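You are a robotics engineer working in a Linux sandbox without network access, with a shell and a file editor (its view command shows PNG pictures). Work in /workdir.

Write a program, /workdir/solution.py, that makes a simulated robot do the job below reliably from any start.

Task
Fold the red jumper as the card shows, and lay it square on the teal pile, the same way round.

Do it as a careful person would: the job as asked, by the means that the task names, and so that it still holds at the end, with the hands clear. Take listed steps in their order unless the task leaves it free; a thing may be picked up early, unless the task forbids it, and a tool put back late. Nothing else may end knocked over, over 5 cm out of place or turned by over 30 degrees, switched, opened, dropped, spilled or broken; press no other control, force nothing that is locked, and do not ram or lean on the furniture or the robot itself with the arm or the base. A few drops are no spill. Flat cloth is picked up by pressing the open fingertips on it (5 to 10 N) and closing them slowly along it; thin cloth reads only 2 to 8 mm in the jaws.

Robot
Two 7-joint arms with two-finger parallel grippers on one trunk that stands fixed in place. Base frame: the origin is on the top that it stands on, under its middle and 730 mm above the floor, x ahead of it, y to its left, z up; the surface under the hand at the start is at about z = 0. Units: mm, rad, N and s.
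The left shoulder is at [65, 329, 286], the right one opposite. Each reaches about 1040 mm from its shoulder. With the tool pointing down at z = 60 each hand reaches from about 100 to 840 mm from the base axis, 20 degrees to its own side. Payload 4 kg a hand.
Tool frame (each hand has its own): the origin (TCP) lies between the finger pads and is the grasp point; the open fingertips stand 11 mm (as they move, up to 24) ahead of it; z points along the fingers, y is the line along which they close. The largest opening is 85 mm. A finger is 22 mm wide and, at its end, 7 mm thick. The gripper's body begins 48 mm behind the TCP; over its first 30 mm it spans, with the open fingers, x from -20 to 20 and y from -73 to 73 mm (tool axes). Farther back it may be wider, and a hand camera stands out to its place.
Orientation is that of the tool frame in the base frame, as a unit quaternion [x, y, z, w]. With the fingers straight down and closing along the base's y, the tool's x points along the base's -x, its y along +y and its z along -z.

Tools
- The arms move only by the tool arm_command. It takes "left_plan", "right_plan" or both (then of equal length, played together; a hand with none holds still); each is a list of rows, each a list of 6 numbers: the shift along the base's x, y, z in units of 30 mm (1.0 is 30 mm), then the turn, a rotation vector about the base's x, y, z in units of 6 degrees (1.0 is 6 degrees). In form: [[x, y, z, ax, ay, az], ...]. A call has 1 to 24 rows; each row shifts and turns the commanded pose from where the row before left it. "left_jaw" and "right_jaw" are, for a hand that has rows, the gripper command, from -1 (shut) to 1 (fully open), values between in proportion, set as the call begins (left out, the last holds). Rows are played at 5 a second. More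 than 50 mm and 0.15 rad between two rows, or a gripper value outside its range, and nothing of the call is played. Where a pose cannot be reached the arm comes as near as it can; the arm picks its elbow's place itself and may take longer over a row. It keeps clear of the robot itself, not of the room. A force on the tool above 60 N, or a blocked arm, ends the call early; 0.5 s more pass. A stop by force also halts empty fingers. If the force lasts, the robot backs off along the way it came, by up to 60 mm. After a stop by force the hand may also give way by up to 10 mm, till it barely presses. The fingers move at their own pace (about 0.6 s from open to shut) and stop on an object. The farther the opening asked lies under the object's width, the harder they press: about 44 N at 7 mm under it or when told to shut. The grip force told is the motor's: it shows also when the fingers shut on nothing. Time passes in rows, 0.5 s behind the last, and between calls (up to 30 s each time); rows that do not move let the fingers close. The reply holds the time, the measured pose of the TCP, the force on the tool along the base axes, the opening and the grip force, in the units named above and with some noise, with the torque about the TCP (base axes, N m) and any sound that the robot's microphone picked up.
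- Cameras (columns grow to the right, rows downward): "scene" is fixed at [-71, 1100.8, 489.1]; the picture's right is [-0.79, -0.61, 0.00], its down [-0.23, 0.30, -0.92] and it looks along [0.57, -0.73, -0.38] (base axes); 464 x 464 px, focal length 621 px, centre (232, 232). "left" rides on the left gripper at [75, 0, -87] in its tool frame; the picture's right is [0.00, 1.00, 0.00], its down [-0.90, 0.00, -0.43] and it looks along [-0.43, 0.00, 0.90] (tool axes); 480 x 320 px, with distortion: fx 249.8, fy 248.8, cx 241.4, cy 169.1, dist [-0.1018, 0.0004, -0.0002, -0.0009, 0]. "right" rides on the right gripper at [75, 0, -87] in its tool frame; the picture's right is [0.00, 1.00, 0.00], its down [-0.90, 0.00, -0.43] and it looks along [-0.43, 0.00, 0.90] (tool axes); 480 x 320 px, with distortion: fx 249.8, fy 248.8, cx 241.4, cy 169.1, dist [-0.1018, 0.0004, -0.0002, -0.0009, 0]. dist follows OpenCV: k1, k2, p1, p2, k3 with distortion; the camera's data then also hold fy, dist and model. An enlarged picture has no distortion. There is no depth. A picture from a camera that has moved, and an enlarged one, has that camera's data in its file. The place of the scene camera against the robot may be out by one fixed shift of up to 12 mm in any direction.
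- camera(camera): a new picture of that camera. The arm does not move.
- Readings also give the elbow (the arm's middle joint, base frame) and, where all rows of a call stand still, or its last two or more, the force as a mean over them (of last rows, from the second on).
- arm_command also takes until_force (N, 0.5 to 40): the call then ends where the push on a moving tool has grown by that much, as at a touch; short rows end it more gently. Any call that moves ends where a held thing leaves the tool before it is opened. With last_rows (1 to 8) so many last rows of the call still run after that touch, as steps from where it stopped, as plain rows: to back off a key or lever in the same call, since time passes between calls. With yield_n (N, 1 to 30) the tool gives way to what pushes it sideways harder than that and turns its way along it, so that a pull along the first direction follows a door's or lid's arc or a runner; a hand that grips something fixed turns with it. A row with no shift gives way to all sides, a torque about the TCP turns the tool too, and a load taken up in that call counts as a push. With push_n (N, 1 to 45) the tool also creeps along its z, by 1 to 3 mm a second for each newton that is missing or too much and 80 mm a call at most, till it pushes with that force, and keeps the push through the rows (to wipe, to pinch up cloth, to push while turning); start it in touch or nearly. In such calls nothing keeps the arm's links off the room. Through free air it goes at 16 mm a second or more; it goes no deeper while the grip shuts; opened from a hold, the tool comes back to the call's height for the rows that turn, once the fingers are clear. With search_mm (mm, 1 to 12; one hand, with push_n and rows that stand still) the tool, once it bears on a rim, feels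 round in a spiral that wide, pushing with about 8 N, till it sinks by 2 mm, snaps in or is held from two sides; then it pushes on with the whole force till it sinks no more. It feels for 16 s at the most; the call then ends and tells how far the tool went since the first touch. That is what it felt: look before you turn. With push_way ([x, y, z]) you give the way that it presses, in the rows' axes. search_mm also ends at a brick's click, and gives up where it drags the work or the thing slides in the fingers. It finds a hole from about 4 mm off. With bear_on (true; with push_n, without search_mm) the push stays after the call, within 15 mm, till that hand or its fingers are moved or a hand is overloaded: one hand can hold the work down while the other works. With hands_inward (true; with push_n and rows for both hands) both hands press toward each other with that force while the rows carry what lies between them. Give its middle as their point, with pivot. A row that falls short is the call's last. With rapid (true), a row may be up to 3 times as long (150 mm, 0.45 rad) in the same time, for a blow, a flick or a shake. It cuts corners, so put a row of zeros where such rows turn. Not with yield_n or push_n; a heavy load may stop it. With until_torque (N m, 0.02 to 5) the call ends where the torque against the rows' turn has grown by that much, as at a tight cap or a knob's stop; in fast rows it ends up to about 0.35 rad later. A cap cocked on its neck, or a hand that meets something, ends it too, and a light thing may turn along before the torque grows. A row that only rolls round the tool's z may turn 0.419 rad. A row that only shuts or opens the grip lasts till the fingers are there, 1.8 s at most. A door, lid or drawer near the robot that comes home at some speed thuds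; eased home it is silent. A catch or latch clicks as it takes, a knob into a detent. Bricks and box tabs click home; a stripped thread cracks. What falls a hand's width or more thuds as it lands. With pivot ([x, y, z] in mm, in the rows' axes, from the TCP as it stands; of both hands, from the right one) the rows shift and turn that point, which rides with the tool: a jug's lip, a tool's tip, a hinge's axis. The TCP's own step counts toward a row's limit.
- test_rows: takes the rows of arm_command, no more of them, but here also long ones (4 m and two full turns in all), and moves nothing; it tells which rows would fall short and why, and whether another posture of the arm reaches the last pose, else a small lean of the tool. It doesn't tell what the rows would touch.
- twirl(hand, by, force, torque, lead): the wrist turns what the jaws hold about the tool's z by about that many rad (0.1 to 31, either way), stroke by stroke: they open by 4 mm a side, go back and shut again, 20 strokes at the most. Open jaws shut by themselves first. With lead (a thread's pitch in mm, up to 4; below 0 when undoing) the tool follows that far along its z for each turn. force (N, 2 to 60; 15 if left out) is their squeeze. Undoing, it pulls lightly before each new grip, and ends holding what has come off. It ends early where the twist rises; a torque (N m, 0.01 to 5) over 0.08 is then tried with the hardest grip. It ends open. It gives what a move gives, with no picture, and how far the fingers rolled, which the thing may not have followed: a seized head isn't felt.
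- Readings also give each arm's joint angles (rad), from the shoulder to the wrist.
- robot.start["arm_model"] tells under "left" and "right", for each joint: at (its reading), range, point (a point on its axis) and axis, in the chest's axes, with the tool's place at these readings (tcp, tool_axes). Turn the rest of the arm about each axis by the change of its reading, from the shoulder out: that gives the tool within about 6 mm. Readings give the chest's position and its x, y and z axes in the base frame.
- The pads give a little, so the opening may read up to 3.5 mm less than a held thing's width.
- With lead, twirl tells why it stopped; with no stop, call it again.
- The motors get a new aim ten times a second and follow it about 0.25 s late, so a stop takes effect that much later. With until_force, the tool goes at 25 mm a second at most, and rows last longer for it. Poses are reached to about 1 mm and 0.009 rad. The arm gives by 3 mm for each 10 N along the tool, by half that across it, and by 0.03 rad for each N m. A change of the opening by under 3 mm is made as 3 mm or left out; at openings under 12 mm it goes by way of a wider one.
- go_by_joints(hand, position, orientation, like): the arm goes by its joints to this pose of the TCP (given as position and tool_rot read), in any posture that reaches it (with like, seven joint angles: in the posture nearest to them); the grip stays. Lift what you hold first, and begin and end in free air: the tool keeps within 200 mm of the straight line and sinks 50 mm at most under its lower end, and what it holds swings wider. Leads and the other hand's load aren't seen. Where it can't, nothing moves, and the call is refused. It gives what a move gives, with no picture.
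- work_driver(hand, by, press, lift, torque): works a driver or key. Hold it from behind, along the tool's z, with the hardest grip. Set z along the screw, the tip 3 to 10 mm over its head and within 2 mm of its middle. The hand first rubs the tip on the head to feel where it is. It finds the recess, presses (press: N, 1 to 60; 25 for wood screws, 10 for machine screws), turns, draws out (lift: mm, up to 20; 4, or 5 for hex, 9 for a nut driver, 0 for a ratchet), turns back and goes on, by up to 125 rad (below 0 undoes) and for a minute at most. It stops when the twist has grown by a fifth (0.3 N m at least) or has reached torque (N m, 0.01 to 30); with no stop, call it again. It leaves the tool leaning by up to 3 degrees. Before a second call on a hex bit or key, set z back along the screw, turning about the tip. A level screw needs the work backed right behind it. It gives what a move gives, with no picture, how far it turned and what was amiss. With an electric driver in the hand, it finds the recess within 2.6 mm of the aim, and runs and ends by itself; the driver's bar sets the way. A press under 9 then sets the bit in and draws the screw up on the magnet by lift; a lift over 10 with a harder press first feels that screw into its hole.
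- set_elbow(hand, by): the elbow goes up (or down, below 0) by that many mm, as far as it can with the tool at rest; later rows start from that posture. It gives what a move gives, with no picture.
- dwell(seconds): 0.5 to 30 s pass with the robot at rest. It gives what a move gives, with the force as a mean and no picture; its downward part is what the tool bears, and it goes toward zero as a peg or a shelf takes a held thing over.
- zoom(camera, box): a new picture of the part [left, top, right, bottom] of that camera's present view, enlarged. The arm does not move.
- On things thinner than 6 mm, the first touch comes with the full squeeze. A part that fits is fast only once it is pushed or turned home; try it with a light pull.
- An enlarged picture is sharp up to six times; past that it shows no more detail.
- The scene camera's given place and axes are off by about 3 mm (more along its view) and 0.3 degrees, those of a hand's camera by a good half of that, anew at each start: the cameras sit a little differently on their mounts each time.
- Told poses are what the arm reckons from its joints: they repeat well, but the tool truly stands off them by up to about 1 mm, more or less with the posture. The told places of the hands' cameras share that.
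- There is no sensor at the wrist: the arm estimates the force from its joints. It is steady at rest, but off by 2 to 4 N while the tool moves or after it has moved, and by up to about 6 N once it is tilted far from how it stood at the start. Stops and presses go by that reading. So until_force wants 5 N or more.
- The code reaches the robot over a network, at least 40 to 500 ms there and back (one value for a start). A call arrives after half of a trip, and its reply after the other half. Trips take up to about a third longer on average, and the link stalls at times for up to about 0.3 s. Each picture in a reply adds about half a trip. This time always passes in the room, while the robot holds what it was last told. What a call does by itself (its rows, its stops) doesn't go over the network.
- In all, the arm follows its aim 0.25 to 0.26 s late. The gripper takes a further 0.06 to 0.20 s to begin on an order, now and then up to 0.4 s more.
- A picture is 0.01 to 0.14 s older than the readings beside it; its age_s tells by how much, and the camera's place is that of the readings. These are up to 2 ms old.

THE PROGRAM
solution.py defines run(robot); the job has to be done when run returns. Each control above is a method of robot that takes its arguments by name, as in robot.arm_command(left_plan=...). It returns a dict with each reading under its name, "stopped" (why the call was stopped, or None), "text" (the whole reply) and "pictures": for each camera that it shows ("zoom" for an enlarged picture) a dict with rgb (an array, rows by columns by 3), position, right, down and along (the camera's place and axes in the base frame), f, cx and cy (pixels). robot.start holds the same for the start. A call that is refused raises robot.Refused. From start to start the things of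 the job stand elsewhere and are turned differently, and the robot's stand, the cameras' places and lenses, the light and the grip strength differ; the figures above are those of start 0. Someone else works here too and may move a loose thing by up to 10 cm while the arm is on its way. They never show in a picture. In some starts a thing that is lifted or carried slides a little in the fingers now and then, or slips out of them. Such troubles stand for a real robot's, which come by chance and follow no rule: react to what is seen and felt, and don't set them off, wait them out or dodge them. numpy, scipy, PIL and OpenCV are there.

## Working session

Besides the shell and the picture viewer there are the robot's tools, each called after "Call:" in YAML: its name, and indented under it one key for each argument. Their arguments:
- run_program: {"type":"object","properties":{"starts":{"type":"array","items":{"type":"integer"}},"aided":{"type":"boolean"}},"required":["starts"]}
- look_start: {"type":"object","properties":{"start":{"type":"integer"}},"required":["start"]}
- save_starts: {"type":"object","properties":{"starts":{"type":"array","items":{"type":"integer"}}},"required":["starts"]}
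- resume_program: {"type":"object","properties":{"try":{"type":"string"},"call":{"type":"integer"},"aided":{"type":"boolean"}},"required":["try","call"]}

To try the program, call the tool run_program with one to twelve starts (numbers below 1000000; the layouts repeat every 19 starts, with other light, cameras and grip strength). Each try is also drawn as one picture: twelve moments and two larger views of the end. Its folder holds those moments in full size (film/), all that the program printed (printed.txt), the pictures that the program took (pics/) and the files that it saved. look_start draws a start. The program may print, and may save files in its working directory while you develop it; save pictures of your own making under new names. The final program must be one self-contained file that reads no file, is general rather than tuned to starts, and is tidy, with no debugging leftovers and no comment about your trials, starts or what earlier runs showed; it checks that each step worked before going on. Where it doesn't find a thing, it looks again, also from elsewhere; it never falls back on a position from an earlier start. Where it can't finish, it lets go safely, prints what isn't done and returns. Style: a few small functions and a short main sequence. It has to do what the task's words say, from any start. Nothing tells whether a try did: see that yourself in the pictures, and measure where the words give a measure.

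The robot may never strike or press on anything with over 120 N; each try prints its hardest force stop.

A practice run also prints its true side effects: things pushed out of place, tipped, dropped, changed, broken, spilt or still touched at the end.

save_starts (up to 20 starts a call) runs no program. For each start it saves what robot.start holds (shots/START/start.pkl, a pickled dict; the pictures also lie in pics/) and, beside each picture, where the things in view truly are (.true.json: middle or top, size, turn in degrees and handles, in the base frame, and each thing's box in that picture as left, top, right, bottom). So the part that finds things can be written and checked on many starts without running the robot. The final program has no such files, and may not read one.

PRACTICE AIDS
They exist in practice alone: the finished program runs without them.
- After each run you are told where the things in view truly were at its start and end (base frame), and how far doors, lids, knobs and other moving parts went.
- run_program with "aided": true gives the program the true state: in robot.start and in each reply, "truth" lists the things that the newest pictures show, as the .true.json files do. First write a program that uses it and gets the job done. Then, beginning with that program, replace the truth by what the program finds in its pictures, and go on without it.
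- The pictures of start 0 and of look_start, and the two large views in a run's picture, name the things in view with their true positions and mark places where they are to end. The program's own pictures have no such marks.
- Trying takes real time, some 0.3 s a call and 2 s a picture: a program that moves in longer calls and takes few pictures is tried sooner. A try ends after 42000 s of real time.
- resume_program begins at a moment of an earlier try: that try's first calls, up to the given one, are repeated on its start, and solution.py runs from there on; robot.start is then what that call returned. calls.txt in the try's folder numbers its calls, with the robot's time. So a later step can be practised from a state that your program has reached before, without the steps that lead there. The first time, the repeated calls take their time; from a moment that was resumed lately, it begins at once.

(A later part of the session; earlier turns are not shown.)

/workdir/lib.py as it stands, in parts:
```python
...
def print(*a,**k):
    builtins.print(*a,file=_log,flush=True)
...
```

Call:
run_program:
  starts: [995,1014,1147,1166,1185,1204,1223,1242,1261,1280,1299,1318]
  aided: true

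```text
start 995: the program ran to its end; ended at 691 s after 359 calls; force stops 0; side effects: none; picture: runs/038_start995/film.png
truly, at the start (base frame, mm): red jumper middle [355.0, 73.0, 24.0], its own corners (two of the hem, then the upper outer ends) [[355.0, 170.0, 5.0], [455.0, -1.0, 3.0], [386.0, 34.0, 9.0], [302.0, 60.0, 3.0]], the middle of its top edge [417.0, 105.0, 1.0], 20% lying open; folding card middle [459.0, 474.0, 133.0], turned -92.0 degrees; folded teal jumper middle [186.0, 491.0, 38.0], turned -83.0 degrees; folded teal jumper middle [189.0, 504.0, 13.0], turned -85.0 degrees
truly, at the end (base frame, mm): red jumper middle [115.0, 497.0, 73.0], its own corners (two of the hem, then the upper outer ends) [[163.0, 416.0, 57.0], [114.0, 466.0, 80.0], [123.0, 477.0, 89.0], [118.0, 575.0, 80.0]], the middle of its top edge [155.0, 491.0, 107.0], 18% lying open; folded teal jumper middle [186.0, 491.0, 38.0], turned -83.0 degrees; folded teal jumper middle [189.0, 504.0, 13.0], turned -85.0 degrees; folding card middle [459.0, 474.0, 133.0], turned -92.0 degrees
The jumper is not folded onto the pile: a move ended 133 mm short (stopped in row 10 (left hand): the arm was blocked (forearm on something outside); the commanded pose is now the measured one)

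start 1014: the program ran to its end; ended at 5 s after 5 calls; force stops 0; side effects: none; picture: runs/038_start1014/film.png
truly, at the start (base frame, mm): red jumper middle [355.0, 73.0, 24.0], its own corners (two of the hem, then the upper outer ends) [[355.0, 171.0, 5.0], [455.0, -1.0, 3.0], [386.0, 34.0, 9.0], [302.0, 60.0, 3.0]], the middle of its top edge [417.0, 106.0, 1.0], 20% lying open; folding card middle [459.0, 474.0, 133.0], turned -92.0 degrees; folded teal jumper middle [186.0, 491.0, 38.0], turned -83.0 degrees; folded teal jumper middle [189.0, 505.0, 13.0], turned -85.0 degrees
truly, at the end (base frame, mm): red jumper middle [355.0, 73.0, 24.0], its own corners (two of the hem, then the upper outer ends) [[355.0, 171.0, 5.0], [455.0, -1.0, 3.0], [386.0, 34.0, 9.0], [302.0, 60.0, 3.0]], the middle of its top edge [417.0, 106.0, 1.0], 20% lying open; folding card middle [459.0, 474.0, 133.0], turned -92.0 degrees; folded teal jumper middle [186.0, 491.0, 38.0], turned -83.0 degrees; folded teal jumper middle [189.0, 505.0, 13.0], turned -85.0 degrees
The jumper is not folded onto the pile: a move ended 63 mm short (stopped in row 4 (right hand): the arm was blocked (forearm on something outside); the commanded pose is now the measured one)

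start 1147: the program ran to its end; ended at 218 s after 106 calls; force stops 1, the hardest at 71 N; side effects: none; picture: runs/038_start1147/film.png
truly, at the start (base frame, mm): red jumper middle [355.0, 73.0, 24.0], its own corners (two of the hem, then the upper outer ends) [[355.0, 171.0, 5.0], [455.0, -1.0, 3.0], [386.0, 34.0, 9.0], [302.0, 60.0, 3.0]], the middle of its top edge [417.0, 106.0, 1.0], 20% lying open; folding card middle [459.0, 474.0, 133.0], turned -92.0 degrees; folded teal jumper middle [186.0, 491.0, 38.0], turned -83.0 degrees; folded teal jumper middle [189.0, 505.0, 13.0], turned -85.0 degrees
truly, at the end (base frame, mm): red jumper middle [350.0, 64.0, 7.0], its own corners (two of the hem, then the upper outer ends) [[317.0, 346.0, 4.0], [379.0, -253.0, 9.0], [245.0, -85.0, 2.0], [239.0, 225.0, 1.0]], the middle of its top edge [191.0, 72.0, 2.0], 80% lying open; folding card middle [459.0, 474.0, 133.0], turned -92.0 degrees; loom project board middle [340.0, 255.0, -197.0], turned -90.0 degrees; folded teal jumper middle [186.0, 491.0, 38.0], turned -83.0 degrees; folded teal jumper middle [189.0, 505.0, 13.0], turned -85.0 degrees
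The jumper is not folded onto the pile: a hand met something hard

start 1166: the program ran to its end; ended at 764 s after 360 calls; force stops 0; side effects: none; picture: runs/038_start1166/film.png
truly, at the start (base frame, mm): red jumper middle [355.0, 73.0, 24.0], its own corners (two of the hem, then the upper outer ends) [[355.0, 171.0, 5.0], [455.0, -1.0, 3.0], [386.0, 34.0, 9.0], [302.0, 60.0, 3.0]], the middle of its top edge [417.0, 106.0, 1.0], 20% lying open; folding card middle [459.0, 474.0, 133.0], turned -92.0 degrees; folded teal jumper middle [186.0, 491.0, 38.0], turned -83.0 degrees; folded teal jumper middle [189.0, 505.0, 13.0], turned -85.0 degrees
truly, at the end (base frame, mm): red jumper middle [160.0, 487.0, 65.0], its own corners (two of the hem, then the upper outer ends) [[160.0, 450.0, 57.0], [166.0, 473.0, 63.0], [228.0, 447.0, 66.0], [221.0, 530.0, 64.0]], the middle of its top edge [274.0, 510.0, 53.0], 24% lying open; folded teal jumper middle [187.0, 490.0, 38.0], turned -83.0 degrees; folded teal jumper middle [189.0, 503.0, 13.0], turned -86.0 degrees; folding card middle [459.0, 474.0, 133.0], turned -92.0 degrees

start 1185: the program ran to its end; ended at 336 s after 171 calls; force stops 0; side effects: none; picture: runs/038_start1185/film.png
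truly, at the start (base frame, mm): red jumper middle [355.0, 73.0, 24.0], its own corners (two of the hem, then the upper outer ends) [[355.0, 171.0, 5.0], [455.0, -1.0, 3.0], [386.0, 34.0, 9.0], [302.0, 60.0, 3.0]], the middle of its top edge [417.0, 106.0, 1.0], 20% lying open; folding card middle [459.0, 474.0, 133.0], turned -92.0 degrees; folded teal jumper middle [186.0, 491.0, 38.0], turned -83.0 degrees; folded teal jumper middle [189.0, 505.0, 13.0], turned -85.0 degrees
truly, at the end (base frame, mm): red jumper middle [401.0, -45.0, 6.0], its own corners (two of the hem, then the upper outer ends) [[311.0, 308.0, 15.0], [388.0, -344.0, 3.0], [308.0, -206.0, 1.0], [296.0, 88.0, 15.0]], the middle of its top edge [269.0, -58.0, 3.0], 81% lying open; folded teal jumper middle [186.0, 491.0, 38.0], turned -83.0 degrees; folded teal jumper middle [189.0, 505.0, 13.0], turned -85.0 degrees; folding card middle [459.0, 474.0, 133.0], turned -92.0 degrees
The jumper is not folded onto the pile: the step 'unroll hem' did not work

start 1204: the program ran to its end; ended at 329 s after 156 calls; force stops 0; side effects: none; picture: runs/038_start1204/film.png
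truly, at the start (base frame, mm): red jumper middle [355.0, 73.0, 24.0], its own corners (two of the hem, then the upper outer ends) [[355.0, 170.0, 5.0], [455.0, -1.0, 3.0], [386.0, 34.0, 9.0], [302.0, 60.0, 3.0]], the middle of its top edge [417.0, 105.0, 1.0], 20% lying open; folding card middle [459.0, 474.0, 133.0], turned -92.0 degrees; folded teal jumper middle [186.0, 491.0, 38.0], turned -83.0 degrees; folded teal jumper middle [189.0, 504.0, 13.0], turned -85.0 degrees
truly, at the end (base frame, mm): red jumper middle [407.0, -23.0, 4.0], its own corners (two of the hem, then the upper outer ends) [[303.0, 285.0, 30.0], [385.0, -281.0, 15.0], [307.0, -171.0, 1.0], [315.0, 129.0, 4.0]], the middle of its top edge [262.0, -24.0, 2.0], 80% lying open; folded teal jumper middle [186.0, 491.0, 38.0], turned -83.0 degrees; folded teal jumper middle [189.0, 504.0, 13.0], turned -85.0 degrees; folding card middle [459.0, 474.0, 133.0], turned -92.0 degrees
The jumper is not folded onto the pile: the step 'unroll hem' did not work

start 1223: the program ran to its end; ended at 740 s after 356 calls; force stops 0; side effects: jumper is still touched; picture: runs/038_start1223/film.png
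truly, at the start (base frame, mm): red jumper middle [355.0, 73.0, 24.0], its own corners (two of the hem, then the upper outer ends) [[355.0, 171.0, 5.0], [455.0, -1.0, 3.0], [386.0, 34.0, 9.0], [302.0, 60.0, 3.0]], the middle of its top edge [417.0, 106.0, 1.0], 20% lying open; folding card middle [459.0, 474.0, 133.0], turned -92.0 degrees; folded teal jumper middle [186.0, 491.0, 38.0], turned -83.0 degrees; folded teal jumper middle [189.0, 505.0, 13.0], turned -85.0 degrees
truly, at the end (base frame, mm): red jumper middle [98.0, 489.0, 53.0], its own corners (two of the hem, then the upper outer ends) [[105.0, 459.0, 63.0], [86.0, 525.0, 69.0], [56.0, 416.0, 34.0], [-10.0, 543.0, 20.0]], the middle of its top edge [-26.0, 452.0, 3.0], 26% lying open; folded teal jumper middle [186.0, 491.0, 38.0], turned -83.0 degrees; folded teal jumper middle [189.0, 505.0, 13.0], turned -85.0 degrees; folding card middle [459.0, 474.0, 133.0], turned -92.0 degrees
The jumper is not folded onto the pile: a move ended 43 mm short (out of reach)

start 1242: the program ran to its end; ended at 650 s after 323 calls; force stops 0; side effects: none; picture: runs/038_start1242/film.png
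truly, at the start (base frame, mm): red jumper middle [355.0, 73.0, 24.0], its own corners (two of the hem, then the upper outer ends) [[355.0, 170.0, 5.0], [455.0, -1.0, 3.0], [386.0, 34.0, 9.0], [302.0, 60.0, 3.0]], the middle of its top edge [417.0, 105.0, 1.0], 20% lying open; folding card middle [459.0, 474.0, 133.0], turned -92.0 degrees; folded teal jumper middle [186.0, 491.0, 38.0], turned -83.0 degrees; folded teal jumper middle [189.0, 504.0, 13.0], turned -85.0 degrees
truly, at the end (base frame, mm): red jumper middle [149.0, 482.0, 64.0], its own corners (two of the hem, then the upper outer ends) [[111.0, 446.0, 77.0], [132.0, 471.0, 61.0], [224.0, 449.0, 60.0], [183.0, 586.0, 54.0]], the middle of its top edge [268.0, 492.0, 53.0], 26% lying open; folded teal jumper middle [187.0, 491.0, 38.0], turned -83.0 degrees; folded teal jumper middle [189.0, 504.0, 13.0], turned -85.0 degrees; folding card middle [460.0, 474.0, 133.0], turned -92.0 degrees

start 1261: the program ran to its end; ended at 576 s after 285 calls; force stops 0; side effects: none; picture: runs/038_start1261/film.png
truly, at the start (base frame, mm): red jumper middle [355.0, 73.0, 24.0], its own corners (two of the hem, then the upper outer ends) [[355.0, 170.0, 5.0], [455.0, -1.0, 3.0], [386.0, 34.0, 9.0], [302.0, 60.0, 3.0]], the middle of its top edge [417.0, 105.0, 1.0], 20% lying open; folding card middle [459.0, 474.0, 133.0], turned -92.0 degrees; folded teal jumper middle [186.0, 491.0, 38.0], turned -83.0 degrees; folded teal jumper middle [189.0, 504.0, 13.0], turned -85.0 degrees
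truly, at the end (base frame, mm): red jumper middle [157.0, 488.0, 66.0], its own corners (two of the hem, then the upper outer ends) [[122.0, 447.0, 76.0], [138.0, 506.0, 75.0], [221.0, 414.0, 55.0], [194.0, 514.0, 66.0]], the middle of its top edge [269.0, 514.0, 54.0], 22% lying open; folded teal jumper middle [187.0, 490.0, 38.0], turned -84.0 degrees; folded teal jumper middle [190.0, 503.0, 13.0], turned -86.0 degrees; folding card middle [459.0, 474.0, 133.0], turned -92.0 degrees

start 1280: the program ran to its end; ended at 495 s after 236 calls; force stops 0; side effects: none; picture: runs/038_start1280/film.png
truly, at the start (base frame, mm): red jumper middle [355.0, 73.0, 24.0], its own corners (two of the hem, then the upper outer ends) [[355.0, 170.0, 5.0], [455.0, -1.0, 3.0], [386.0, 34.0, 9.0], [302.0, 60.0, 3.0]], the middle of its top edge [417.0, 105.0, 1.0], 20% lying open; folding card middle [459.0, 474.0, 133.0], turned -92.0 degrees; folded teal jumper middle [186.0, 491.0, 38.0], turned -83.0 degrees; folded teal jumper middle [189.0, 504.0, 13.0], turned -85.0 degrees
truly, at the end (base frame, mm): red jumper middle [323.0, -72.0, 6.0], its own corners (two of the hem, then the upper outer ends) [[286.0, 241.0, 11.0], [386.0, -331.0, 3.0], [224.0, -222.0, 2.0], [196.0, -7.0, 24.0]], the middle of its top edge [159.0, -77.0, 2.0], 75% lying open; folded teal jumper middle [186.0, 491.0, 38.0], turned -83.0 degrees; folded teal jumper middle [189.0, 504.0, 13.0], turned -85.0 degrees
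The jumper is not folded onto the pile: a move ended 31 mm short (stopped in row 4 (left hand): the arm was blocked (forearm on something outside); the commanded pose is now the measured one)

start 1299: the program ran to its end; ended at 614 s after 292 calls; force stops 0; side effects: none; picture: runs/038_start1299/film.png
truly, at the start (base frame, mm): red jumper middle [355.0, 73.0, 24.0], its own corners (two of the hem, then the upper outer ends) [[355.0, 170.0, 5.0], [455.0, -1.0, 3.0], [386.0, 34.0, 9.0], [302.0, 60.0, 3.0]], the middle of its top edge [417.0, 105.0, 1.0], 20% lying open; folding card middle [459.0, 474.0, 133.0], turned -92.0 degrees; folded teal jumper middle [186.0, 491.0, 38.0], turned -83.0 degrees
truly, at the end (base frame, mm): red jumper middle [119.0, 484.0, 70.0], its own corners (two of the hem, then the upper outer ends) [[104.0, 438.0, 77.0], [107.0, 483.0, 83.0], [164.0, 458.0, 71.0], [170.0, 516.0, 71.0]], the middle of its top edge [156.0, 483.0, 86.0], 18% lying open; folded teal jumper middle [186.0, 491.0, 38.0], turned -83.0 degrees; folded teal jumper middle [189.0, 504.0, 13.0], turned -85.0 degrees; folding card middle [459.0, 474.0, 133.0], turned -92.0 degrees
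The jumper is not folded onto the pile: a move ended 99 mm short (stopped in row 9 (left hand): the arm was blocked (forearm on something outside); the commanded pose is now the measured one)

start 1318: the program ran to its end; ended at 381 s after 166 calls; force stops 0; side effects: none; picture: runs/038_start1318/film.png
truly, at the start (base frame, mm): red jumper middle [355.0, 73.0, 24.0], its own corners (two of the hem, then the upper outer ends) [[355.0, 171.0, 5.0], [455.0, -1.0, 3.0], [386.0, 34.0, 9.0], [302.0, 60.0, 3.0]], the middle of its top edge [417.0, 106.0, 1.0], 20% lying open; folding card middle [459.0, 474.0, 133.0], turned -92.0 degrees; folded teal jumper middle [186.0, 491.0, 38.0], turned -83.0 degrees; folded teal jumper middle [189.0, 505.0, 13.0], turned -85.0 degrees
truly, at the end (base frame, mm): red jumper middle [425.0, -54.0, 3.0], its own corners (two of the hem, then the upper outer ends) [[318.0, 283.0, 24.0], [394.0, -291.0, 15.0], [337.0, -190.0, 1.0], [326.0, 79.0, 19.0]], the middle of its top edge [282.0, -72.0, 2.0], 76% lying open; folded teal jumper middle [186.0, 491.0, 38.0], turned -83.0 degrees; folded teal jumper middle [189.0, 505.0, 13.0], turned -85.0 degrees; folding card middle [459.0, 474.0, 133.0], turned -92.0 degrees
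The jumper is not folded onto the pile: the step 'unroll hem' did not work
```

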